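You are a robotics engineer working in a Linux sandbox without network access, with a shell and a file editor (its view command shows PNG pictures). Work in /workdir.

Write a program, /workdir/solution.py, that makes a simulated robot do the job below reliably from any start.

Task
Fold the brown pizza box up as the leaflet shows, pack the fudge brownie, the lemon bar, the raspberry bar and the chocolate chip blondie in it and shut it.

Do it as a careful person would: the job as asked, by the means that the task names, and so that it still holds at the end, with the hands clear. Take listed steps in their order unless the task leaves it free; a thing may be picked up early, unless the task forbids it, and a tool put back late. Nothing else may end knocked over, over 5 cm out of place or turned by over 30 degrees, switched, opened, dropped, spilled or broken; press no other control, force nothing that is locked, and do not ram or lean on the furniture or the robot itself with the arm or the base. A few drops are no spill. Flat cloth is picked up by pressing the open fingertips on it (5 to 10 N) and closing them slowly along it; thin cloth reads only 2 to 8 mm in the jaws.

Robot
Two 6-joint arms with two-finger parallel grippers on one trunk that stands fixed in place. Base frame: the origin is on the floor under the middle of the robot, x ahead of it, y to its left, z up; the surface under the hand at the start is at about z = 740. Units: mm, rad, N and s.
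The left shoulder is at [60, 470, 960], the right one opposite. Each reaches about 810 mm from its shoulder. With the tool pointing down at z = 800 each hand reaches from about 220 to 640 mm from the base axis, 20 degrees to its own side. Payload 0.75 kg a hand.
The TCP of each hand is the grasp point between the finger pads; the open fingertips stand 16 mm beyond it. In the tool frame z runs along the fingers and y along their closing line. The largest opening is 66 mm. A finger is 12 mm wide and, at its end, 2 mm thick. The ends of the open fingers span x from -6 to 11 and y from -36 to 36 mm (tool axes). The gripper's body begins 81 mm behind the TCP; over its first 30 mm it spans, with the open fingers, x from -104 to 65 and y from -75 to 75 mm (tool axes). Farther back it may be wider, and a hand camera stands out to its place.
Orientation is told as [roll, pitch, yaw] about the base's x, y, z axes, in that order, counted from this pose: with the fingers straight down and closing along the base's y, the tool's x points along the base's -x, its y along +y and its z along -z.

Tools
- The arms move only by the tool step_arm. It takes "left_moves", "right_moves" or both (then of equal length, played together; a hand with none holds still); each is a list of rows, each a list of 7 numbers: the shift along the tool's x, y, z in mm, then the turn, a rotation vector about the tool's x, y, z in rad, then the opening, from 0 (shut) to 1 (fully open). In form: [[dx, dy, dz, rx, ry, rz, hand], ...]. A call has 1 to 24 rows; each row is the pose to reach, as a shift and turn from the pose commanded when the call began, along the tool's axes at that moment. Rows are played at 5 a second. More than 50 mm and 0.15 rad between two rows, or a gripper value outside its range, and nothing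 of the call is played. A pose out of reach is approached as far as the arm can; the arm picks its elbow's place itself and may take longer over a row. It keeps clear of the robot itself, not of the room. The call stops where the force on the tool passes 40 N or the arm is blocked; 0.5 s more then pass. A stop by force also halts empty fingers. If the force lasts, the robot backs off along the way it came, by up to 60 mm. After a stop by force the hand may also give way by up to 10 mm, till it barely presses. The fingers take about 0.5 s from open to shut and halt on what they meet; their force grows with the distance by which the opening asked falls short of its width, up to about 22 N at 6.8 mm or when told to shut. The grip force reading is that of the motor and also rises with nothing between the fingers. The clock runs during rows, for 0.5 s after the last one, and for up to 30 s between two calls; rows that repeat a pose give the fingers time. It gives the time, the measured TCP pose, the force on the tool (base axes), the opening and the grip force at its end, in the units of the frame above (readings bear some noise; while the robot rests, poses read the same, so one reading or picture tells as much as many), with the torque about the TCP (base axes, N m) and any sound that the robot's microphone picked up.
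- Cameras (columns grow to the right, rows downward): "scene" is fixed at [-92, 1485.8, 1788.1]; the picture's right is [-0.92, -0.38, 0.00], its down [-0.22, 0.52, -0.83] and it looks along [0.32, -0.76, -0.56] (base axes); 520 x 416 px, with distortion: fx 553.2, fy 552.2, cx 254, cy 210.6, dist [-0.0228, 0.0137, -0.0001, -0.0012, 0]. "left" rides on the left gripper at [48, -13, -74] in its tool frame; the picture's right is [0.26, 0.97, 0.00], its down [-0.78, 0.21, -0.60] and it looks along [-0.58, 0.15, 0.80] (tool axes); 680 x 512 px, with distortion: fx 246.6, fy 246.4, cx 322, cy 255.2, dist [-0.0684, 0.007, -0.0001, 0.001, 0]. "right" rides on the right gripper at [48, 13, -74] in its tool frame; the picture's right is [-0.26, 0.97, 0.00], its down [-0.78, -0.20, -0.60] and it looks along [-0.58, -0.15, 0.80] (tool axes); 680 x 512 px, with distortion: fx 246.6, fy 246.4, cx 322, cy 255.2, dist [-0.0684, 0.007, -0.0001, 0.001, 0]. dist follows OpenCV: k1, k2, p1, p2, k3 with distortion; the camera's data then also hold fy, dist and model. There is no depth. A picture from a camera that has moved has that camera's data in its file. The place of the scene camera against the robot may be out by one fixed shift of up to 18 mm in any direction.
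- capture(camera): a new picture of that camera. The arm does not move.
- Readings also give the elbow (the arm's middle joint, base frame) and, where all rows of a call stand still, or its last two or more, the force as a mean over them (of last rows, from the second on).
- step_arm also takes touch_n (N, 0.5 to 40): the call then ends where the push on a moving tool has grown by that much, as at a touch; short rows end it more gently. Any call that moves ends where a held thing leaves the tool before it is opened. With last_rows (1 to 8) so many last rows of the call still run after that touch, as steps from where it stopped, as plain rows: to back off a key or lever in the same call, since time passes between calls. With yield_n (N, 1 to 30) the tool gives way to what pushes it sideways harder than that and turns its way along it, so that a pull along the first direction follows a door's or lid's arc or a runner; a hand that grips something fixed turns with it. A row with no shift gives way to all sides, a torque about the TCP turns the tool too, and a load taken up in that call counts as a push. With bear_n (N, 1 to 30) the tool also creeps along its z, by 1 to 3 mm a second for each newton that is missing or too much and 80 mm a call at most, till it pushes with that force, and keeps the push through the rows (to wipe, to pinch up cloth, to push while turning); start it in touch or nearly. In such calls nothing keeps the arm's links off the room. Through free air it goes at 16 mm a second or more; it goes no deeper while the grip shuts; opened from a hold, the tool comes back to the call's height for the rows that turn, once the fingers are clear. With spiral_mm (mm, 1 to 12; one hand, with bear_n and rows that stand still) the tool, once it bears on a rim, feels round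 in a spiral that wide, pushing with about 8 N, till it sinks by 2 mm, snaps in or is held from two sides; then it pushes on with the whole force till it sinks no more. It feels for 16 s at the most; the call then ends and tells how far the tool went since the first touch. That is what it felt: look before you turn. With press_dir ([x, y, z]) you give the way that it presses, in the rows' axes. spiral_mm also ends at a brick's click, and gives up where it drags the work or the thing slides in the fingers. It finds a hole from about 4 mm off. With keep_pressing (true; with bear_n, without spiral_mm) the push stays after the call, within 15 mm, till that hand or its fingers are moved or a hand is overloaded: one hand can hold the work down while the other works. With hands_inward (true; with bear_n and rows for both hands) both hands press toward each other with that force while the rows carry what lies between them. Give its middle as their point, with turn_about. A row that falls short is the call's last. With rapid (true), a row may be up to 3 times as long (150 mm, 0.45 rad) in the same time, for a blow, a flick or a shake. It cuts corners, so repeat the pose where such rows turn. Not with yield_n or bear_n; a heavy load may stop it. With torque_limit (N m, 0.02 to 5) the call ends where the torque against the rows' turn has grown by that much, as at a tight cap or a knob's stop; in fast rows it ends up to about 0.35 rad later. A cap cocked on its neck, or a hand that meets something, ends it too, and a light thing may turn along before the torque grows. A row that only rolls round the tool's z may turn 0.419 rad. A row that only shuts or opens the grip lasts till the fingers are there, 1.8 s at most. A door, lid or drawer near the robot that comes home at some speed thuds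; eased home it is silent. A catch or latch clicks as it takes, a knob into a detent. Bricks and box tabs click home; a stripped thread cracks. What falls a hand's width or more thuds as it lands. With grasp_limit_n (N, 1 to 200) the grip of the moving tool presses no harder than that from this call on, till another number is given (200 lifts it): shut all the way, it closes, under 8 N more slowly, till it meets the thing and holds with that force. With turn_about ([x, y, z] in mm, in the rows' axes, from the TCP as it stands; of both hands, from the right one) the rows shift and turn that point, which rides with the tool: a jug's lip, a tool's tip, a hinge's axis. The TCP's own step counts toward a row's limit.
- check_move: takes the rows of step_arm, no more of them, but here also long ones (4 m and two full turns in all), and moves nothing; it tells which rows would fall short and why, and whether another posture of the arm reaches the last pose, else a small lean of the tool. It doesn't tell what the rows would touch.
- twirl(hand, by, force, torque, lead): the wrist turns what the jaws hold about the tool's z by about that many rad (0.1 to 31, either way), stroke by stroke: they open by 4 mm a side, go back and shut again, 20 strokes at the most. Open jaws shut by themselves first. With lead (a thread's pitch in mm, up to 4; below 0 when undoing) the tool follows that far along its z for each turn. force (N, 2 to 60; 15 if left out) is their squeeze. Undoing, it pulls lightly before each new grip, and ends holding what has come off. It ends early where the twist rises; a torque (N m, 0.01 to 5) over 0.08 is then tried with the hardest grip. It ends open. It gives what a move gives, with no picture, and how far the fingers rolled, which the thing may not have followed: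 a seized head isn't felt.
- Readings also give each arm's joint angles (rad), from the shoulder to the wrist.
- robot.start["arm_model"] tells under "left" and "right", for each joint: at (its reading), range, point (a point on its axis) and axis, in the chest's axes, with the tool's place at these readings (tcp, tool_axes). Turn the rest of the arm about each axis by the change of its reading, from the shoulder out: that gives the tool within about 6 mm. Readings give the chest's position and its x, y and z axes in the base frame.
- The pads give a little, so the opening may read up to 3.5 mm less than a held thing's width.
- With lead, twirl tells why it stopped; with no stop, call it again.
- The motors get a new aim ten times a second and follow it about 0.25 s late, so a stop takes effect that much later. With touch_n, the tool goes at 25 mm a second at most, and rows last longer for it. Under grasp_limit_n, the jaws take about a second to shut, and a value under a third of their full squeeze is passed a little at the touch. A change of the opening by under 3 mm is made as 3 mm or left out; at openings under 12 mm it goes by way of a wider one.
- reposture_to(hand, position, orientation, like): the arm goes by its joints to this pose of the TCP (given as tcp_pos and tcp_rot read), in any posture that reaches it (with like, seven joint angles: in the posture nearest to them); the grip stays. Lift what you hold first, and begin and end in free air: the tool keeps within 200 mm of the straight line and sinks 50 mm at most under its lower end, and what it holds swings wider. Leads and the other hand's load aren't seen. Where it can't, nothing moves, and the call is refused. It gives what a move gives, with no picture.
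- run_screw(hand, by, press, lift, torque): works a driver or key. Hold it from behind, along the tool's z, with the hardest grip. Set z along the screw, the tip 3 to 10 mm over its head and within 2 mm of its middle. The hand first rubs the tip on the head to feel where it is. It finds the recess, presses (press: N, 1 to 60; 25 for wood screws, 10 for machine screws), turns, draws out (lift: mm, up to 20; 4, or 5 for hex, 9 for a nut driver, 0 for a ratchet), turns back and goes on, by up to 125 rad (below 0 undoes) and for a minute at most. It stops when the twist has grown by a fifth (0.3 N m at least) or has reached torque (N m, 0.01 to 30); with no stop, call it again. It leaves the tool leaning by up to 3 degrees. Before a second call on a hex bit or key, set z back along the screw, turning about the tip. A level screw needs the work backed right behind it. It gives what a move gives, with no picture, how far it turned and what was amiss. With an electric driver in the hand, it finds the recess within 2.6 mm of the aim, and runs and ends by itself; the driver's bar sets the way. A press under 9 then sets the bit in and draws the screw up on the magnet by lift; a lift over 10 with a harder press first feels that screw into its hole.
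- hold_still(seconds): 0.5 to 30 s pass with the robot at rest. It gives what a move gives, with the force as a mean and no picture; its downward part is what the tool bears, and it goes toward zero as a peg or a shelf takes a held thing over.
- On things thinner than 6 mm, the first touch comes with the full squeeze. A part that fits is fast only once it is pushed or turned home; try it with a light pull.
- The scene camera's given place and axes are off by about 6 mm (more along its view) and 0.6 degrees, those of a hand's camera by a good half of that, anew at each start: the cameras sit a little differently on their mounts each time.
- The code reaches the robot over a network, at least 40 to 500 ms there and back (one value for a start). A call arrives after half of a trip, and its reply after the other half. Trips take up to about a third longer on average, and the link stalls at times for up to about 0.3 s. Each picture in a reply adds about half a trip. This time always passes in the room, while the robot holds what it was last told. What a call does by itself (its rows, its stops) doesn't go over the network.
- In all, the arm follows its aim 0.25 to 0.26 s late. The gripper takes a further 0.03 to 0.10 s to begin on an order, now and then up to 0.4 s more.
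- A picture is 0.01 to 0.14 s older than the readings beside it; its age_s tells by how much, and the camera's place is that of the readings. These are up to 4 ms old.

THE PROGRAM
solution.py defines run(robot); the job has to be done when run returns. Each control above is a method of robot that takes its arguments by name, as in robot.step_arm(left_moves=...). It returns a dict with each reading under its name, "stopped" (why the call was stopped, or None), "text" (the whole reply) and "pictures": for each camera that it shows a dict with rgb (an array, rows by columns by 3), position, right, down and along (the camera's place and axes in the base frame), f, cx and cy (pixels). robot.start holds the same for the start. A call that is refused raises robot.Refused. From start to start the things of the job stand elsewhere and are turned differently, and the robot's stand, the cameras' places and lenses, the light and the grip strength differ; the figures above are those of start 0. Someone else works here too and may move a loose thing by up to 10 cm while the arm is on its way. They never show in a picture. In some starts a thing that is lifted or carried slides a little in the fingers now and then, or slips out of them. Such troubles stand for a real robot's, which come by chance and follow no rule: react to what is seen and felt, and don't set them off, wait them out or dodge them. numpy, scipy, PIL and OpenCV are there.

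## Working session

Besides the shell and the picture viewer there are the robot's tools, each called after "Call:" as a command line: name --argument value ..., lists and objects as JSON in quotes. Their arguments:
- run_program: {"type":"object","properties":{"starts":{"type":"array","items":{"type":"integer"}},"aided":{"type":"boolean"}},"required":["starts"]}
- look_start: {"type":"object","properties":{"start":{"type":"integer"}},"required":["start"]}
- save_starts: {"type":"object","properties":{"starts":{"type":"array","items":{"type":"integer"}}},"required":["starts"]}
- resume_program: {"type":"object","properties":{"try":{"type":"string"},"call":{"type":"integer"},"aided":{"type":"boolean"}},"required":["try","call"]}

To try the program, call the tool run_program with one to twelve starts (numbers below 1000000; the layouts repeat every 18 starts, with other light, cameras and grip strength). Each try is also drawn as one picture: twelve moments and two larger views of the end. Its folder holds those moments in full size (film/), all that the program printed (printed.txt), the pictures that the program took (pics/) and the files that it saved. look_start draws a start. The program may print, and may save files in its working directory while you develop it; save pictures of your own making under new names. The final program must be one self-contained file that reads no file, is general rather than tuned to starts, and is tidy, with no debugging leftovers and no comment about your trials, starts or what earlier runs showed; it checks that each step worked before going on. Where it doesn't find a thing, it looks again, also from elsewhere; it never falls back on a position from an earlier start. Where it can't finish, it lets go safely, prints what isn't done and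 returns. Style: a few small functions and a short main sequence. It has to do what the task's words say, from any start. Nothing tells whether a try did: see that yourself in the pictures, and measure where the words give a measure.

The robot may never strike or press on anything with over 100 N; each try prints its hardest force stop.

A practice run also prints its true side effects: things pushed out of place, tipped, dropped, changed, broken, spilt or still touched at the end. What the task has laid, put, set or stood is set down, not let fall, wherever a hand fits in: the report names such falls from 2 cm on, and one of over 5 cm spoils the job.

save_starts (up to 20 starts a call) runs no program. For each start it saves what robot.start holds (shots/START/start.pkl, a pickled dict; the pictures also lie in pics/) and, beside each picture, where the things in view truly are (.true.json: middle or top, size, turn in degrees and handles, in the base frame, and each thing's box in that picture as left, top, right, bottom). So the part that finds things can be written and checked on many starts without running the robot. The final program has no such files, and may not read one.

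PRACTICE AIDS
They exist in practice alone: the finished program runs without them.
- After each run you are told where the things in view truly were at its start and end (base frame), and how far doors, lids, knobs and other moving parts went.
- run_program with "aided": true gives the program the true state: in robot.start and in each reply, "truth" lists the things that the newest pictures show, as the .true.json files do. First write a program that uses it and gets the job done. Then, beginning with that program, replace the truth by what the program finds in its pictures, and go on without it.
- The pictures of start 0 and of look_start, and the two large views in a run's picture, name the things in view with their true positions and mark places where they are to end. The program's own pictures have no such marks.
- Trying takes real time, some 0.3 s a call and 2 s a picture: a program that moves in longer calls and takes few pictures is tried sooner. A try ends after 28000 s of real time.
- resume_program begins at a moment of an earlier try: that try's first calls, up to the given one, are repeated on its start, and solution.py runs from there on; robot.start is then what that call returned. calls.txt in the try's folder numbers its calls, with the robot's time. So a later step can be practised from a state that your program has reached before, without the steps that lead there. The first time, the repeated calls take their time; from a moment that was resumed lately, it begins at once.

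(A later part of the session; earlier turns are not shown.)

Call:
run_program --starts '[0,3,5,12]' --aided true

```text
start 0: the program ran to its end; ended at 1411 s after 730 calls; force stops 1, the hardest at 40 N; side effects: none; picture: runs/097_start0/film.png
truly, at the start (base frame, mm): brown pizza box middle [458.0, 199.0, 741.0], turned 17.0 degrees; fudge brownie middle [595.0, -283.0, 754.0], turned 74.0 degrees; brown pizza box inside top [457.0, 201.0, 743.0], turned 17.0 degrees; lemon bar middle [619.0, -213.0, 754.0], turned 72.0 degrees; raspberry bar middle [491.0, -247.0, 754.0], turned 70.0 degrees; chocolate chip blondie middle [515.0, -177.0, 754.0], turned 68.0 degrees; brown pizza box left front ear middle [380.0, 48.0, 741.0], turned to -0.0 degrees (shut 90.0, open 0.0); brown pizza box left side middle [345.0, 165.0, 741.0], turned to 0.0 degrees (shut 90.0, open 0.0); brown pizza box front wall middle [493.0, 81.0, 741.0], turned to -0.0 degrees (shut 90.0, open 0.0); brown pizza box left back ear middle [309.0, 282.0, 741.0], turned to 0.0 degrees (shut 90.0, open 0.0); brown pizza box wall top middle [502.0, 52.0, 741.0], turned to -0.0 degrees (shut 90.0, open 0.0); brown pizza box inner wall middle [510.0, 24.0, 741.0], turned to -0.0 degrees (shut 90.0, open 0.0); air vent middle [360.0, -395.0, 751.0], turned -90.0 degrees; bottle collar middle [450.0, -395.0, 752.0], turned -90.0 degrees; small baking sheet middle [555.0, -230.0, 746.0], turned 71.0 degrees; brown pizza box back wall middle [422.0, 317.0, 741.0], turned to -0.0 degrees (shut 90.0, open 0.0)
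truly, at the end (base frame, mm): brown pizza box middle [340.0, 228.0, 742.0], turned 5.0 degrees; fudge brownie middle [595.0, -283.0, 754.0], turned 74.0 degrees; brown pizza box inside top [340.0, 230.0, 743.0], turned 5.0 degrees; lemon bar middle [619.0, -213.0, 754.0], turned 72.0 degrees; raspberry bar middle [491.0, -247.0, 754.0], turned 70.0 degrees; chocolate chip blondie middle [515.0, -177.0, 754.0], turned 68.0 degrees; brown pizza box inner wall middle [353.0, 86.0, 786.0], turned to 93.2 degrees (shut 90.0, open 0.0); brown pizza box wall top middle [353.0, 79.0, 761.0], turned to 1.5 degrees (shut 90.0, open 0.0); brown pizza box left front ear middle [287.0, 126.0, 768.0], turned to 83.5 degrees (shut 90.0, open 0.0); brown pizza box right front ear middle [412.0, 136.0, 769.0], turned to 80.9 degrees (shut 90.0, open 0.0); brown pizza box front wall middle [351.0, 107.0, 750.0], turned to 19.6 degrees (shut 90.0, open 0.0); brown pizza box left side middle [249.0, 220.0, 768.0], turned to 90.2 degrees (shut 90.0, open 0.0); brown pizza box right side middle [432.0, 236.0, 768.0], turned to 88.6 degrees (shut 90.0, open 0.0); air vent middle [360.0, -395.0, 751.0], turned -90.0 degrees; bottle collar middle [450.0, -395.0, 752.0], turned -90.0 degrees; small baking sheet middle [555.0, -230.0, 746.0], turned 71.0 degrees
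truly, parts that move: brown pizza box left front ear turns from 90 (shut) to 0 (open) degrees: -0 at the start, -60.9 to 140.8 on the way, 83.5 at the end; brown pizza box left side turns from 90 (shut) to 0 (open) degrees: 0 at the start, 0 to 155.4 on the way, 90.2 at the end; brown pizza box front wall turns from 90 (shut) to 0 (open) degrees: -0 at the start, -0.9 to 90.5 on the way, 19.6 at the end; brown pizza box left back ear turns from 90 (shut) to 0 (open) degrees: 0 at the start, -60.9 to 143.6 on the way, 85 at the end; brown pizza box wall top turns from 90 (shut) to 0 (open) degrees: -0 at the start, -0.3 to 15 on the way, 1.5 at the end; brown pizza box inner wall turns from 90 (shut) to 0 (open) degrees: -0 at the start, -0 to 154.9 on the way, 93.2 at the end; brown pizza box back wall turns from 90 (shut) to 0 (open) degrees: -0 at the start, -3.7 to 0.3 on the way, -0 at the end; brown pizza box right lid wing turns from 90 (shut) to 0 (open) degrees: 0 at the start, 0 to 0.5 on the way, 0.5 at the end
     N32[g0 F5 ]
== mark raised 688 1345s
690 1346s LOST [341 189] 4 sh0.04 err [-0.1 -1.5] 0.8 fr90(56) to15(3) in85(105) le85 lfe85 lbe85 ri87 rfe84 rbe82
692 1350s  [343 158] 4 sh0.62 err [  2.4 -33.4] 0.8 fr90(56) to3 in100(105) le85 lfe86 lbe87 ri88 rfe85 rbe82
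     z62[g50 F9 fr54,in109] R[g0 F3 ] z50[g49 F24 ] R[g0 F6 ] z40[g45 F23 ]
   ! 700 ["right hand out of reach, approached as far as the arm can: row 1 (row 1: the arm would meet the robot's body; short by 11.0 mm and 0.017 rad)"]
     R[g0 F5 ] z30[g37 F26 ba-4]
   ! 702 ["right hand out of reach, approached as far as the arm can: row 1 (row 1: the arm would meet the robot's body; short by 47.0 mm and 0.07 rad)"]
     R[g0 F6 ] z20[g24 F24 ]
   ! 704 ["right hand out of reach, approached as far as the arm can: row 1 (row 1: the arm would meet the robot's body; short by 19.0 mm and 0.035 rad)"]
     R[g0 F6 ] z15[g17 F26 fr45,ba-2,to-0,in122]
   ! 706 ["right hand out of reach, approached as far as the arm can: row 1 (row 1: the arm would meet the robot's body; short by 19.0 mm and 0.035 rad)"]
     R[g0 F5 ] z15[g13 F25 ]
   ! 708 ["right hand out of reach, approached as far as the arm can: row 1 (row 1: the arm would meet the robot's body; short by 20.0 mm and 0.035 rad)"]
     R[g0 F5 ] z15[g10 F4 lfe84,fr7,ri89,to10,in155,rfe83]
   ! 710 ["right hand out of reach, approached as far as the arm can: row 1 (row 1: the arm would meet the robot's body; short by 20.0 mm and 0.035 rad)"]
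     R[g0 F6 ] z15[g8 F3 fr2,to8]
   ! 712 ["right hand out of reach, approached as far as the arm can: row 1 (row 1: the arm would meet the robot's body; short by 20.0 mm and 0.035 rad)"]
     R[g0 F6 ] z15[g13 F0 ]
   ! 714 ["right hand out of reach, approached as far as the arm can: row 1 (row 1: the arm would meet the robot's body; short by 27.0 mm and 0.052 rad)"]
     R[g0 F6 ] z15[g10 F3 to6]
   ! 716 ["right hand out of reach, approached as far as the arm can: row 1 (row 1: the arm would meet the robot's body; short by 20.0 mm and 0.035 rad)"]
     R[g0 F5 ] z15[g7 F4 ]
   ! 718 ["right hand out of reach, approached as far as the arm can: row 1 (row 1: the arm would meet the robot's body; short by 19.0 mm and 0.035 rad)"]
     R[g0 F6 ]
727 1404s LOST [343 158] 4 sh0.52 err [  4.4 -68.4] -0.2 fr80(20) to70(2) in90(93) le85(90) lfe86 lbe87 ri88 rfe85(81) rbe82
730 1410s  [346 200] 5 sh0.70 err [  7.2 -25.9] 0.6 fr103(20) to133(2) in99(93) le87(90) lfe83 lbe84 ri94(89) rfe83(81) rbe82
== mark lock 730 1410s

start 3: the program ran to its end; ended at 1236 s after 651 calls; force stops 2, the hardest at 40 N; side effects: none; picture: runs/097_start3/film.png
truly, at the start (base frame, mm): brown pizza box middle [510.0, 313.0, 741.0], turned -3.0 degrees; fudge brownie middle [438.0, -100.0, 754.0], turned -56.0 degrees; brown pizza box inside top [510.0, 314.0, 743.0], turned -3.0 degrees; lemon bar middle [477.0, -164.0, 754.0], turned -58.0 degrees; raspberry bar middle [532.0, -43.0, 754.0], turned -60.0 degrees; chocolate chip blondie middle [571.0, -107.0, 754.0], turned -62.0 degrees; brown pizza box left front ear middle [385.0, 197.0, 741.0], turned to -0.0 degrees (shut 90.0, open 0.0); brown pizza box left side middle [392.0, 320.0, 741.0],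 turned to 0.0 degrees (shut 90.0, open 0.0); brown pizza box front wall middle [503.0, 190.0, 741.0], turned to -0.0 degrees (shut 90.0, open 0.0); brown pizza box wall top middle [501.0, 160.0, 741.0], turned to -0.0 degrees (shut 90.0, open 0.0); brown pizza box inner wall middle [499.0, 130.0, 741.0], turned to -0.0 degrees (shut 90.0, open 0.0); small baking sheet middle [505.0, -103.0, 746.0], turned -59.0 degrees; air vent middle [460.0, -295.0, 751.0], turned -90.0 degrees; handle ring middle [375.0, -350.0, 757.0], turned -90.0 degrees; brown pizza box left back ear middle [400.0, 442.0, 741.0], turned to 0.0 degrees (shut 90.0, open 0.0); bottle nipple middle [450.0, -380.0, 758.0], turned -90.0 degrees
truly, at the end (base frame, mm): brown pizza box middle [428.0, 242.0, 742.0], turned -5.0 degrees; fudge brownie middle [438.0, -100.0, 754.0], turned -56.0 degrees; brown pizza box inside top [428.0, 243.0, 743.0], turned -5.0 degrees; lemon bar middle [477.0, -164.0, 754.0], turned -58.0 degrees; raspberry bar middle [532.0, -43.0, 754.0], turned -60.0 degrees; chocolate chip blondie middle [571.0, -107.0, 754.0], turned -62.0 degrees; brown pizza box inner wall middle [418.0, 130.0, 805.0], turned to 87.9 degrees (shut 90.0, open 0.0); brown pizza box wall top middle [417.0, 111.0, 786.0], turned to 1.3 degrees (shut 90.0, open 0.0); brown pizza box front wall middle [418.0, 129.0, 763.0], turned to 52.4 degrees (shut 90.0, open 0.0); brown pizza box left front ear middle [358.0, 153.0, 768.0], turned to 87.5 degrees (shut 90.0, open 0.0); brown pizza box right front ear middle [482.0, 142.0, 768.0], turned to 87.2 degrees (shut 90.0, open 0.0); brown pizza box left side middle [336.0, 249.0, 768.0], turned to 90.2 degrees (shut 90.0, open 0.0); brown pizza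 box right side middle [519.0, 234.0, 768.0], turned to 89.8 degrees (shut 90.0, open 0.0); brown pizza box left back ear middle [373.0, 347.0, 768.0], turned to 75.6 degrees (shut 90.0, open 0.0); brown pizza box right back ear middle [498.0, 334.0, 768.0], turned to 80.8 degrees (shut 90.0, open 0.0); brown pizza box back wall middle [438.0, 364.0, 741.0], turned to -0.0 degrees (shut 90.0, open 0.0)
truly, parts that move: brown pizza box left front ear turns from 90 (shut) to 0 (open) degrees: -0 at the start, -44.5 to 132.7 on the way, 87.5 at the end; brown pizza box left side turns from 90 (shut) to 0 (open) degrees: 0 at the start, 0 to 150.7 on the way, 90.2 at the end; brown pizza box front wall turns from 90 (shut) to 0 (open) degrees: -0 at the start, -0.1 to 91.8 on the way, 52.4 at the end; brown pizza box wall top turns from 90 (shut) to 0 (open) degrees: -0 at the start, -0 to 15 on the way, 1.3 at the end; brown pizza box inner wall turns from 90 (shut) to 0 (open) degrees: -0 at the start, -0.2 to 146.1 on the way, 87.9 at the end; brown pizza box left back ear turns from 90 (shut) to 0 (open) degrees: 0 at the start, -44.4 to 133.2 on the way, 75.6 at the end; brown pizza box left lid wing turns from 90 (shut) to 0 (open) degrees: 0 at the start, 0 to 0.1 on the way, 0.1 at the end; brown pizza box lid turns from 90 (shut) to 0 (open) degrees: 0 at the start, 0 to 0 on the way, 0 at the end
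N32[g0 F23 ]
== mark raised 612 1175s
614 1176s LOST [417 241] -4 sh0.51 err [-0.3 -0.1] 0.1 fr90(70) to15(4) in85(115) le92 lfe90 lbe77 ri81(90) rfe81(89) rbe84(81)
616 1180s  [416 238] -4 sh0.91 err [-0.8 -2.6] 0.2 fr71 to21(4) in99(115) le92 lfe90 lbe75 ri90 rfe81(89) rbe82
     z62[g50 F1 ] R[g0 F26 ] z50[g49 F18 ]
   ! 622 ["right hand out of reach, approached as far as the arm can: row 1 (row 1: the arm would meet the robot's body; short by 11.0 mm and 0.017 rad)"]
     R[g0 F27 ] z40[g42 F22 ] R[g0 F25 ] z30[g38 F26 ] R[g0 F29 ]
   ! 627 ['stopped in row 5 (left hand): the force on the tool passed its limit at 40 N (the readings are from after the stop); the commanded pose is now the measured one']
     z20[g24 F7 ]
   ! 628 ["right hand out of reach, approached as far as the arm can: row 2 (row 2: the arm would meet the robot's body; short by 10.0 mm and 0.017 rad)"]
     R[g0 F23 ]
   ! 629 ['stopped in row 5 (left hand): the force on the tool passed its limit at 40 N (the readings are from after the stop); the commanded pose is now the measured one']
     z15[g16 F7 ]
   ! 630 ["right hand out of reach, approached as far as the arm can: row 2 (row 2: the arm would meet the robot's body; short by 9.0 mm and 0.017 rad)"]
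     R[g0 F24 ] z15[g12 F29 ]
   ! 632 ["right hand out of reach, approached as far as the arm can: row 1 (row 1: the arm would meet the robot's body; short by 31.0 mm and 0.052 rad)"]
     R[g0 F22 ] z15[g10 F27 ]
   ! 634 ["right hand out of reach, approached as far as the arm can: row 1 (row 1: the arm would meet the robot's body; short by 42.0 mm and 0.07 rad)"]
     R[g0 F22 ] z15[g7 F27 ]
   ! 636 ["right hand out of reach, approached as far as the arm can: row 1 (row 1: the arm would meet the robot's body; short by 12.0 mm and 0.017 rad)"]
     R[g0 F22 ] z15[g12 F19 ]
   ! 638 ["right hand out of reach, approached as far as the arm can: row 1 (row 1: the arm would meet the robot's body; short by 26.0 mm and 0.035 rad)"]
     R[g0 F21 ] z15[g9 F22 ]
   ! 640 ["right hand out of reach, approached as far as the arm can: row 1 (row 1: the arm would meet the robot's body; short by 13.0 mm and 0.017 rad)"]
     R[g0 F21 ] z15[g11 F28 ]
   ! 642 ["right hand out of reach, approached as far as the arm can: row 1 (row 1: the arm would meet the robot's body; short by 13.0 mm and 0.017 rad)"]
     R[g0 F21 ]
651 1235s  [430 238] -5 sh0.88 err [ 2.3 -2.5] 0.5 fr48(52) to48(1) in45(88) le89 lfe90 lbe75 ri91 rfe81(87) rbe81
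TROUBLE once

start 5: the program ran to its end; ended at 1377 s after 771 calls; force stops 2, the hardest at 54 N; side effects: none; picture: runs/097_start5/film.png
truly, at the start (base frame, mm): brown pizza box middle [328.0, 285.0, 741.0], turned 12.0 degrees; fudge brownie middle [584.0, -174.0, 754.0], turned 98.0 degrees; brown pizza box inside top [327.0, 286.0, 743.0], turned 12.0 degrees; lemon bar middle [578.0, -99.0, 754.0], turned 96.0 degrees; raspberry bar middle [475.0, -184.0, 754.0], turned 94.0 degrees; chocolate chip blondie middle [468.0, -109.0, 754.0], turned 92.0 degrees; air vent middle [360.0, -295.0, 751.0], turned -90.0 degrees; bottle collar middle [450.0, -295.0, 752.0], turned -90.0 degrees; small baking sheet middle [526.0, -141.0, 746.0], turned 95.0 degrees; travel cap middle [535.0, -310.0, 761.0], turned -90.0 degrees; training bottle middle [435.0, -390.0, 789.0], turned -90.0 degrees; bottle nipple middle [350.0, -380.0, 758.0], turned -90.0 degrees; handle ring middle [275.0, -350.0, 757.0], turned -90.0 degrees; brown pizza box wall top middle [360.0, 135.0, 741.0], turned to -0.0 degrees (shut 90.0, open 0.0); brown pizza box front wall middle [354.0, 164.0, 741.0], turned to -0.0 degrees (shut 90.0, open 0.0); brown pizza box inner wall middle [366.0, 106.0, 741.0], turned to -0.0 degrees (shut 90.0, open 0.0)
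truly, at the end (base frame, mm): brown pizza box middle [352.0, 328.0, 747.0], turned 0.0 degrees; fudge brownie middle [584.0, -174.0, 754.0], turned 98.0 degrees; brown pizza box inside top [352.0, 330.0, 749.0], turned 0.0 degrees; lemon bar middle [578.0, -99.0, 754.0], turned 96.0 degrees; raspberry bar middle [475.0, -184.0, 754.0], turned 94.0 degrees; chocolate chip blondie middle [468.0, -109.0, 754.0], turned 92.0 degrees; brown pizza box inner wall middle [353.0, 182.0, 789.0], turned to 78.3 degrees (shut 90.0, open 0.0); brown pizza box wall top middle [353.0, 179.0, 762.0], turned to 2.3 degrees (shut 90.0, open 0.0); brown pizza box left front ear middle [287.0, 227.0, 770.0], turned to 77.9 degrees (shut 90.0, open 0.0); brown pizza box right front ear middle [420.0, 228.0, 772.0], turned to 79.7 degrees (shut 90.0, open 0.0); brown pizza box front wall middle [353.0, 207.0, 751.0], turned to 24.8 degrees (shut 90.0, open 0.0); air vent middle [360.0, -295.0, 751.0], turned -90.0 degrees; small baking sheet middle [526.0, -141.0, 746.0], turned 95.0 degrees; brown pizza box left side middle [259.0, 327.0, 774.0], turned to 84.8 degrees (shut 90.0, open 0.0); brown pizza box right side middle [448.0, 327.0, 773.0], turned to 81.1 degrees (shut 90.0, open 0.0); bottle collar middle [450.0, -295.0, 752.0], turned -90.0 degrees
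truly, parts that move: brown pizza box wall top turns from 90 (shut) to 0 (open) degrees: -0 at the start, -0.1 to 15.5 on the way, 2.3 at the end; brown pizza box front wall turns from 90 (shut) to 0 (open) degrees: -0 at the start, -0.1 to 91.9 on the way, 24.8 at the end; brown pizza box inner wall turns from 90 (shut) to 0 (open) degrees: -0 at the start, -0.2 to 139.1 on the way, 78.3 at the end; brown pizza box left front ear turns from 90 (shut) to 0 (open) degrees: -0 at the start, -51.3 to 137.6 on the way, 77.9 at the end; brown pizza box right lid wing turns from 90 (shut) to 0 (open) degrees: 0 at the start, 0 to 0.5 on the way, 0.5 at the end; brown pizza box right back ear turns from 90 (shut) to 0 (open) degrees: 0 at the start, -40.2 to 136 on the way, 80.3 at the end; brown pizza box lid turns from 90 (shut) to 0 (open) degrees: -0 at the start, -0 to -0 on the way, -0 at the end; brown pizza box back wall turns from 90 (shut) to 0 (open) degrees: -0 at the start, -4.7 to 1.9 on the way, 1.9 at the end
 by 25.0 mm and 0.035 rad)"]
     R[g0 F3 ] z30[g38 F5 fr40,in97,lfe80,rfe85]
   ! 740 ["right hand out of reach, approached as far as the arm can: row 1 (row 1: the arm would meet the robot's body; short by 26.0 mm and 0.035 rad)"]
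     R[g0 F4 ]
   ! 741 ['stopped in row 5 (left hand): the held thing left the tool; the commanded pose is now the measured one']
     z20[g24 F1 to6,fr56,in108,lfe87,ba-3,ri86]
   ! 742 ["right hand out of reach, approached as far as the arm can: row 1 (row 1: the arm would meet the robot's body; short by 30.0 mm and 0.052 rad)"]
     R[g0 F5 ] z15[g16 F2 fr59,in106,lfe85]
   ! 744 ["right hand out of reach, approached as far as the arm can: row 1 (row 1: the arm would meet the robot's body; short by 23.0 mm and 0.052 rad)"]
     R[g0 F5 ] z15[g14 F3 fr61]
   ! 746 ["right hand out of reach, approached as far as the arm can: row 1 (row 1: the arm would meet the robot's body; short by 22.0 mm and 0.052 rad)"]
     R[g0 F4 ] z15[g12 F3 ]
   ! 748 ["right hand out of reach, approached as far as the arm can: row 1 (row 1: the arm would meet the robot's body; short by 23.0 mm and 0.052 rad)"]
     R[g0 F4 ]
   ! 749 ['stopped in row 5 (left hand): the held thing left the tool; the commanded pose is now the measured one']
     z15[g8 F-1 to2,fr15,in85,lfe78,ba2,ri81,rfe79]
   ! 750 ["right hand out of reach, approached as far as the arm can: row 1 (row 1: the arm would meet the robot's body; short by 31.0 mm and 0.052 rad)"]
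     R[g0 F4 fr12] z15[g14 F-2 ]
   ! 752 ["right hand out of reach, approached as far as the arm can: row 1 (row 1: the arm would meet the robot's body; short by 28.0 mm and 0.07 rad)"]
     R[g0 F4 ] z15[g11 F0 ]
   ! 754 ["right hand out of reach, approached as far as the arm can: row 1 (row 1: the arm would meet the robot's body; short by 19.0 mm and 0.07 rad)"]
     R[g0 F4 ] z15[g6 F0 ]
   ! 756 ["right hand out of reach, approached as far as the arm can: row 1 (row 1: the arm would meet the robot's body; short by 19.0 mm and 0.07 rad)"]
     R[g0 F4 ]
765 1364s LOST [362 270] -0 sh0.42 err [ -1.2 -54.6] 0.1 TILT3 fr80(25) to70(2) in90(78) le82(85) lfe81(78) lbe73 ri89(81) rfe87(80) rbe81
768 1370s LOST [362 270] -0 sh0.32 err [ -1.2 -54.6] 0.1 TILT3 fr80(25) to70(2) in90(78) le82(85) lfe81(78) lbe73 ri89(81) rfe87(80) rbe81
771 1377s LOST [362 270] -0 sh0.33 err [ -1.2 -54.6] 0.1 TILT3 fr80(25) to70(2) in90(78) le82(85) lfe81(78) lbe73 ri89(81) rfe87(80) rbe81
TROUBLE the box is not where it can be seen

start 12: the program ran to its end; ended at 842 s after 417 calls; force stops 0; side effects: none; picture: runs/097_start12/film.png
truly, at the start (base frame, mm): brown pizza box middle [507.0, 284.0, 741.0], turned -3.0 degrees; fudge brownie middle [387.0, -63.0, 754.0], turned -112.0 degrees; brown pizza box inside top [507.0, 286.0, 743.0], turned -3.0 degrees; lemon bar middle [355.0, -132.0, 754.0], turned -114.0 degrees; raspberry bar middle [486.0, -110.0, 754.0], turned -116.0 degrees; chocolate chip blondie middle [455.0, -178.0, 754.0], turned -118.0 degrees; small baking sheet middle [421.0, -121.0, 746.0], turned -115.0 degrees; brown pizza box left side middle [389.0, 291.0, 741.0], turned to 0.0 degrees (shut 90.0, open 0.0); brown pizza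 box left front ear middle [382.0, 168.0, 741.0], turned to -0.0 degrees (shut 90.0, open 0.0); air vent middle [410.0, -295.0, 751.0], turned -90.0 degrees; brown pizza box front wall middle [499.0, 161.0, 741.0], turned to -0.0 degrees (shut 90.0, open 0.0); brown pizza box wall top middle [498.0, 131.0, 741.0], turned to -0.0 degrees (shut 90.0, open 0.0); brown pizza box left back ear middle [396.0, 413.0, 741.0], turned to 0.0 degrees (shut 90.0, open 0.0); brown pizza box inner wall middle [496.0, 102.0, 741.0], turned to -0.0 degrees (shut 90.0, open 0.0); brown pizza box back wall middle [514.0, 407.0, 741.0], turned to -0.0 degrees (shut 90.0, open 0.0); handle ring middle [325.0, -350.0, 757.0], turned -90.0 degrees
truly, at the end (base frame, mm): brown pizza box middle [416.0, 312.0, 742.0], turned -14.0 degrees; fudge brownie middle [387.0, -63.0, 754.0], turned -112.0 degrees; brown pizza box inside top [416.0, 313.0, 743.0], turned -14.0 degrees; lemon bar middle [355.0, -132.0, 754.0], turned -114.0 degrees; raspberry bar middle [486.0, -110.0, 754.0], turned -116.0 degrees; chocolate chip blondie middle [455.0, -178.0, 754.0], turned -118.0 degrees; brown pizza box right back ear middle [558.0, 402.0, 751.0], turned to -1.3 degrees (shut 90.0, open 0.0); brown pizza box right side middle [528.0, 283.0, 752.0], turned to 22.4 degrees (shut 90.0, open 0.0); brown pizza box back wall middle [446.0, 431.0, 741.0], turned to -0.0 degrees (shut 90.0, open 0.0); brown pizza box left back ear middle [372.0, 426.0, 774.0], turned to 77.2 degrees (shut 90.0, open 0.0); brown pizza box right lid wing middle [580.0, 523.0, 742.0], turned to 1.4 degrees (shut 90.0, open 0.0); brown pizza box right front ear middle [493.0, 190.0, 778.0], turned to 79.3 degrees (shut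 90.0, open 0.0); brown pizza box lid middle [475.0, 546.0, 741.0], turned to 0.0 degrees (shut 90.0, open 0.0); brown pizza box left side middle [321.0, 336.0, 767.0], turned to 76.3 degrees (shut 90.0, open 0.0); small baking sheet middle [421.0, -121.0, 746.0], turned -115.0 degrees; brown pizza box front wall middle [385.0, 192.0, 742.0], turned to 0.0 degrees (shut 90.0, open 0.0)
truly, parts that move: brown pizza box left side turns from 90 (shut) to 0 (open) degrees: 0 at the start, 0 to 155.6 on the way, 76.3 at the end; brown pizza box left front ear turns from 90 (shut) to 0 (open) degrees: -0 at the start, -61.3 to 134 on the way, 72.4 at the end; brown pizza box front wall turns from 90 (shut) to 0 (open) degrees: -0 at the start, -0.4 to 0.4 on the way, 0 at the end; brown pizza box wall top turns from 90 (shut) to 0 (open) degrees: -0 at the start, -0 to 0.2 on the way, 0.2 at the end; brown pizza box left back ear turns from 90 (shut) to 0 (open) degrees: 0 at the start, -61.3 to 134.5 on the way, 77.2 at the end; brown pizza box inner wall turns from 90 (shut) to 0 (open) degrees: -0 at the start, -0 to -0 on the way, -0 at the end; brown pizza box back wall turns from 90 (shut) to 0 (open) degrees: -0 at the start, -0.6 to 4.6 on the way, -0 at the end; brown pizza box left lid wing turns from 90 (shut) to 0 (open) degrees: 0 at the start, 0 to 0 on the way, 0 at the end
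lbe-20] f25[g66 F9 le93,lfe-34,lbe-34]
163 233s  [495 289] -4 sh0.94 err [ 0.9 -0.5] 0.2 le93 lfe-33 lbe-33
   plan 0.3 30.7 [450. 290.] -4 -1
166 237s  [495 289] -4 sh0.95 err [ 0.1 -0.6] 0.3 le93 lfe-33 lbe-33
     wall[g2 F-1 ]
177 250s  [454 290] -4 sh0.96 err [ 2.  -0.4] 0.4 le93 lfe-34 lbe-33
180 253s  [453 290] -4 sh0.94 err [0.5 0.1] 0.5 le95 lfe-33 lbe-32
     a2[g62 F28 ri8] a8[g62 F25 ri14] a24[g60 F25 ri33] a36[g58 F26 ri46] a46[g56 F26 ri57] f36[g65 F10 ri26]
217 302s  [454 289] -4 sh0.92 err [ 1.  -0.2] 0.6 le93 lfe-34 lbe-32 ri24
     a2[g58 F23 ri32] a8[g56 F28 ri40] a15[g55 F26 ri49] a24[g52 F24 ri62] a36[g47 F21 ri78]
   ! 237 ['stopped in row 6 (left hand): the held thing left the tool; the commanded pose is now the measured one']
     f37[g36 F6 ri80] f41[g21 F18 ri105] f46[g6 F21 ri125] f25[g66 F9 ri68]
246 347s  [438 291] -4 sh0.92 err [ 0.7 -0.4] 0.2 le94 lfe-34 lbe-33 ri68
     f32[g52 F22 ri102] f36[g33 F13 ri125] f40[g18 F22 rbe-15,ri144,rfe-14] f25[g66 F17 rbe-28,ri91,rfe-28]
268 402s  [447 291] -4 sh0.93 err [ 0.3 -0.4] 0.4 le94 lfe-34 lbe-34 ri90 rfe-27 rbe-26
== mark sides 268 402s
271 408s  [447 291] -4 sh0.93 err [0.6 0. ] 0.4 le92 lfe-33 lbe-34 ri91 rfe-28 rbe-26
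     in[g4 F7 le77,lfe131,lbe-20]
289 465s  [431 303] -1 sh0.85 err [1.3 0.1] 0.3 le79 lfe73 lbe-34(-25) ri91 rfe-28 rbe-26
292 469s  [430 303] -1 sh0.91 err [0.7 0.1] 0.4 le80 lfe72 lbe-34(-25) ri91 rfe-27 rbe-27
     in[g4 F17 rbe-16,ri72,rfe135]
310 527s  [441 310] -5 sh0.89 err [1.  0.6] 0.6 le81 lfe72 lbe-32(-25) ri78 rfe80 rbe-27(-21)
   plan 0.2 14.1 [470. 290.] -5 -1
313 533s  [440 308] -5 sh0.84 err [ 0.4 -0.6] 0.5 le82 lfe72 lbe-26 ri77 rfe78 rbe-21
     wall[g2 F2 le92]
324 546s  [473 291] -4 sh0.88 err [ 1.3 -0.7] 0.2 le93 lfe73 lbe-27 ri79 rfe78 rbe-20(-22)
327 552s  [472 290] -4 sh0.89 err [ 0.6 -1.3] 0.4 le93 lfe73 lbe-27 ri78 rfe77(80) rbe-22
     in[g4 F8 le75,lbe134]
345 609s  [464 284] -3 sh0.90 err [ 0.1 -0.7] 0.1 le77 lfe74 lbe77 ri79 rfe78 rbe-23
348 613s  [464 284] -3 sh0.90 err [ 0.4 -0.5] 0.0 le77 lfe73 lbe78 ri79 rfe79 rbe-22
     in[g4 F14 rbe3,ri1]
366 671s  [424 309] -11 sh0.81 err [ 1.  -1.2] -0.1 le77 lfe72 lbe78 ri36(22) rfe77(80) rbe14(3)
     in[g3 F10 rbe-1]
384 728s  [423 310] -12 sh0.80 err [ 0.8 -1.2] 0.0 le76 lfe72 lbe78 ri40(22) rfe76(79) rbe22(-1)
     in[g3 F15 ]
402 787s  [423 311] -13 sh0.80 err [ 0.3 -1.1] -0.1 le76 lfe72 lbe79 ri43(22) rfe74(79) rbe16(-1)
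     in[g3 F10 ]
TROUBLE the right back ear does not stay folded
```

```bash
cd /workdir && for s in 0 3 5; do echo "--- $s"; grep -A14 'mark front' runs/097_start$s/printed.txt | cut -c1-420; done; grep -h 'a2\[' runs/097_start*/printed.txt | cut -c1-150 | head -40
```

```text
--- 0
== mark front 631 1242s
   plan 0.2 13.3 [340. 190.] 5 1
634 1249s  [318 189] 0 sh0.85 err [0.2 1.6] -0.0 fr48 to2 in84 le78 lfe81 lbe89(85) ri84 rfe78(81) rbe81
     wall[g2 F0 ri92,rfe89]
645 1264s  [340 191] 4 sh0.90 err [1.6 1.2] 0.5 fr47 to3 in86 le78 lfe81 lbe89(85) ri91 rfe81(86) rbe79
648 1269s  [339 190] 4 sh0.90 err [ 1.2 -0.2] 0.6 fr49 in86 le79 lfe83 lbe86 ri89 rfe81(86) rbe81
     wall[g23 F1 le81]
657 1281s  [341 191] 4 sh0.83 err [0.3 1.5] -0.4 fr46 to2 in86 le88(83) lfe83 lbe86 ri91 rfe84 rbe79
     wall[g20 F-1 ]
== mark square 663 1292s
666 1295s  [341 189] 4 sh0.88 err [-0.1 -0.5] -0.2 fr49 in87 le85 lfe85 lbe85 ri87 rfe84 rbe82
   ! 675 ["right hand out of reach, approached as far as the arm can: row 6 (row 6: the arm would meet the robot's body; short by 6.0 mm and 0.0 rad)"]
   ! 676 ["right hand out of reach, approached as far as the arm can: row 1 (row 1: the arm would meet the robot's body; short by 33.0 mm and 0.017 rad)"]
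     up[g0 F5 ]
   ! 678 ["right hand out of reach, approached as far as the arm can: row 8 (row 8: the arm would meet the robot's body; short by 3.0 mm and 0.0 rad)"]
--- 3
== mark front 555 1071s
   plan 0.5 40.3 [420. 240.] -5 -1
558 1078s  [465 298] 1 sh0.83 err [-0.2 -0.2] 0.6 fr51 to5(1) in81(85) le81 lfe74(79) lbe77 ri77 rfe82 rbe81
     wall[g2 F-2 lfe89,le92]
569 1094s  [423 241] -4 sh0.93 err [1.5 0.2] 0.4 fr49 to4(1) in82 le92 lfe83(88) lbe77 ri78 rfe82 rbe81
572 1098s  [423 241] -4 sh0.92 err [1.3 0.1] 0.3 fr49 to3 in83 le92 lfe88 lbe76 ri78 rfe82 rbe81
     wall[g24 F0 ]
581 1110s  [422 242] -4 sh0.90 err [0.5 1.3] 0.4 fr48(51) to4(1) in84 le93 lfe88 lbe77 ri78 rfe81 rbe84(81)
     wall[g21 F-2 ri80]
== mark square 587 1121s
590 1124s  [417 241] -4 sh0.90 err [-0.3 -0.1] 0.1 fr49 to4(1) in85 le92 lfe90 lbe77 ri81 rfe81 rbe84(81)
     up[g0 F2 lfe89,fr87,rfe89] y-103.5[g0 F-4 ] y-99[g0 F-2 fr87] y-92[g0 F3 lfe88,fr63,in97,rfe84] y-80[g0 F3 in102] N8[g0 F8 fr70,to4,in115,ri90,rfe92] N16[g0 F16 ]
   ! 608 ["right hand out of reach, approached as far as the arm can: row 1 (row 1: the arm would meet the robot's body; short by 6.0 mm and 0.017 rad)"]
     N23[g0 F18 ] N29[g0 F23 rfe89]
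   ! 610 ["right hand out of reach, approached as far as the arm can: row 1 (row 1: the arm would meet the robot's body; short by 21.0 mm and 0.035 rad)"]
--- 5
== mark front 669 1219s
   plan 0.3 8.6 [360. 270.] 0 1
672 1225s  [412 278] 9 sh0.93 err [-0.1  0.2] -0.4 fr52 to5 in78 le81 lfe79 lbe72 ri77 rfe78 rbe82
     wall[g2 F1 ri92,rfe89]
683 1239s  [359 271] -0 sh0.95 err [0.6 0.6] 0.1 fr50 to4 in78 le81 lfe79 lbe73 ri90 rfe81(87) rbe81
686 1242s  [358 270] -0 sh0.85 err [ 0.1 -0.6] 0.1 fr51 to5 in78 le82 lfe78 lbe73 ri90 rfe81(87) rbe81
     wall[g20 F2 ]
695 1254s  [363 269] -0 sh0.86 err [ 1.7 -1.5] 0.1 fr52 to4 in78 le82 lfe78(81) lbe73 ri90 rfe87 rbe77(80)
     wall[g24 F-1 ]
== mark square 701 1263s
704 1266s  [362 270] 0 sh0.93 err [0.5 0. ] 0.7 fr52 to5 in79 le82 lfe81 lbe73 ri90 rfe87 rbe81
   ! 713 ["right hand out of reach, approached as far as the arm can: row 6 (row 6: the arm would meet the robot's body; short by 13.0 mm and 0.0 rad)"]
   ! 714 ["right hand out of reach, approached as far as the arm can: row 1 (row 1: the arm would meet the robot's body; short by 36.0 mm and 0.017 rad)"]
     up[g0 F2 ]
   ! 716 ["right hand out of reach, approached as far as the arm can: row 3 (row 3: the arm would meet the robot's body; short by 5.0 mm and 0.0 rad)"]
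     a2[g61 F24 le5] a8[g60 F26 le11] a24[g44 F21 le6] f24[g65 F10 ]
     a2[g60 F24 le12] a8[g60 F25 le18] a24[g58 F26 le38] a36[g56 F26 le52] a46[g54 F27 le63] f36[g64 F11 le29]
     a2[g57 F23 le36] a8[g56 F23 le43] a15[g53 F26 le54] a24[g50 F27 le67] a36[g35 F22 le96] f37[g27 F25 le106] f41[g14 F22 le123]
     a2[g62 F27 ri8] a8[g62 F28 ri14] a24[g60 F26 ri34] a36[g58 F22 ri47] a46[g56 F28 ri57]
     a2[g59 F27 ri29] a8[g58 F25 ri35] a15[g56 F27 ri46] a24[g54 F23 ri58] a36[g50 F20 ri74] f37[g42 F22 ri68] f41[g39 F24 ri75] f46[g38 F26 ri82] f25
     a2[g60 F27 to4,in4] a8[g60 F26 to7,in6] a24[g59 F25 to15,in18] a36[g57 F24 to13,in34] a46[g55 F27 to9,in51] f36[g64 F11 to0,in22]
     a2[g58 F30 to2,in26] a8[g57 F25 in32] a15[g56 F25 to5,in40] a24[g54 F25 to7,in50] a36[g49 F20 to4,in70] a46[g32 F22 to10,in97] f46[g23 F31 in108]
     a2[g64 F28 fr6] a8[g64 F24 fr11] a24[g62 F25 fr28,in98] a36[g61 F26 fr40,ri86] a46[g60 F26 fr50] f36[g64 F8 fr22,to2,in94,rfe81]
     a2[g64 F25 fr28] a8[g63 F26 fr35] a15[g61 F24 fr45] a24[g59 F24 fr56,rfe83] a36[g46 F18 lfe88,fr84,rfe89] f36[g44 F39 fr86] f37[g41 F32 lfe90,fr9
     a2[g60 F26 le7] a8[g60 F27 le13] a24[g59 F24 le32] a36[g57 F26 le46] a46[g55 F27 le57] f36[g64 F12 le25]
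     a2[g57 F24 le32] a8[g56 F27 le38] a15[g54 F30 le48] a24[g52 F26 le60] a36[g48 F28 le76]
     a2[g62 F28 ri8] a8[g62 F25 ri14] a24[g60 F25 ri33] a36[g58 F26 ri46] a46[g56 F26 ri57] f36[g65 F10 ri26]
     a2[g58 F23 ri32] a8[g56 F28 ri40] a15[g55 F26 ri49] a24[g52 F24 ri62] a36[g47 F21 ri78]
     a2[g60 F28 le7] a8[g59 F27 le13] a24[g58 F26 le31] a36[g56 F25 le44] a46[g54 F26 le55] f36[g65 F11 le24]
     a2[g58 F20 le30] a8[g57 F26 le38] a15[g55 F26 le48] a24[g53 F26 le60] a36[g47 F27 le78] f37[g35 F24 le94] f41[g20 F19 le116] f46[g5 F20 lfe-2,le1
     a2[g64 F26 ri7] a8[g64 F24 ri13] a24[g61 F26 ri33] a36[g59 F24 ri47] a46[g57 F27 ri58] f36[g65 F8 ri26]
     a2[g57 F25 ri32] a8[g56 F27 ri40] a15[g54 F25 ri50] a24[g52 F23 ri62] a36[g39 F19 ri89] f37[g31 F27 ri100] f41[g16 F24 ri120]
     a2[g61 F25 to2,in2] a8[g61 F26 to5,in5] f15[g66 F20 to1,in-0]
     a2[g61 F28 to3,in3] a8[g60 F24 to6,in6] a24[g60 F26 to15,in16] a36[g58 F25 in31] a46[g55 F27 to8,in51] f36[g64 F10 to0,in22]
     a2[g58 F27 in27] a8[g58 F25 in33] a15[g56 F25 to5,in40] a24[g54 F26 to7,in51] a36[g49 F20 to5,in70] a46[g33 F24 to9,in97] f46[g24 F31 in108] f46[
     a2[g64 F22 fr7] a8[g64 F27 fr12,in90] a24[g63 F26 lfe76,le84,fr30,to4,in98] a36[g61 F25 lfe78,le82,fr41] a46[g60 F26 lfe80,fr51] f36[g64 F11 lfe7
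     a2[g64 F27 fr29] a8[g63 F25 fr35] a15[g62 F26 lfe76,le79,fr45] a24[g59 F25 lfe81,fr56] a36[g54 F23 lfe85,fr72,rfe83]
     a2[g60 F26 ri6] a8[g60 F26 ri12] f14[g66 F16 ri2]
     a2[g62 F30 ri10] a8[g61 F25 ri16] a24[g59 F27 ri34] a36[g57 F25 ri47] a46[g55 F26 ri59]
     a2[g55 F25 ri33] a8[g54 F25 ri40] a15[g52 F26 ri49] a24[g50 F24 ri61] a36[g36 F23 ri90] f37[g28 F26 ri100] f41[g16 F22 ri115] f46[g5 F17 ri130] f
     a2[g61 F25 le7] a8[g60 F26 le13] a24[g59 F27 le33] a36[g57 F25 le46] a46[g56 F28 le57] f36[g64 F9 le25]
     a2[g60 F23 le29] a8[g58 F26 le36] a15[g56 F25 le46] a24[g54 F27 le58] a36[g50 F25 le75] f37[g36 F21 le92]
     a2[g60 F26 to2,in2] a8[g60 F26 to6,in6] f15[g66 F16 to1,in-0]
     a2[g62 F21 to5,in4] a8[g62 F26 to8,in8] a24[g60 F26 to16,in19] a36[g58 F25 in35] a46[g56 F27 to11,in50] f36[g64 F10 to2,in22]
     a2[g59 F24 to4,in26] a8[g58 F25 to6,in32] a15[g56 F29 to8,in40] a24[g53 F22 to10,in50] a36[g37 F20 to14,in80] f37[g29 F26 in91] f41[g17 F20 in108
     a2[g64 F26 fr6,in86] a8[g64 F26 fr11] a24[g62 F25 to6,fr28,in92,le87] a36[g61 F26 fr39,in96,lfe80,le85] a46[g60 F25 fr49,lfe82] f36[g64 F10 to5,f
     a2[g64 F24 fr27] a8[g63 F28 fr34] a15[g62 F22 fr43] a24[g60 F23 fr54,lfe82] a36[g45 F22 fr84,in80,lfe88,ri75,rfe89] f36[g45 F30 ] f37[g42 F25 fr8
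```

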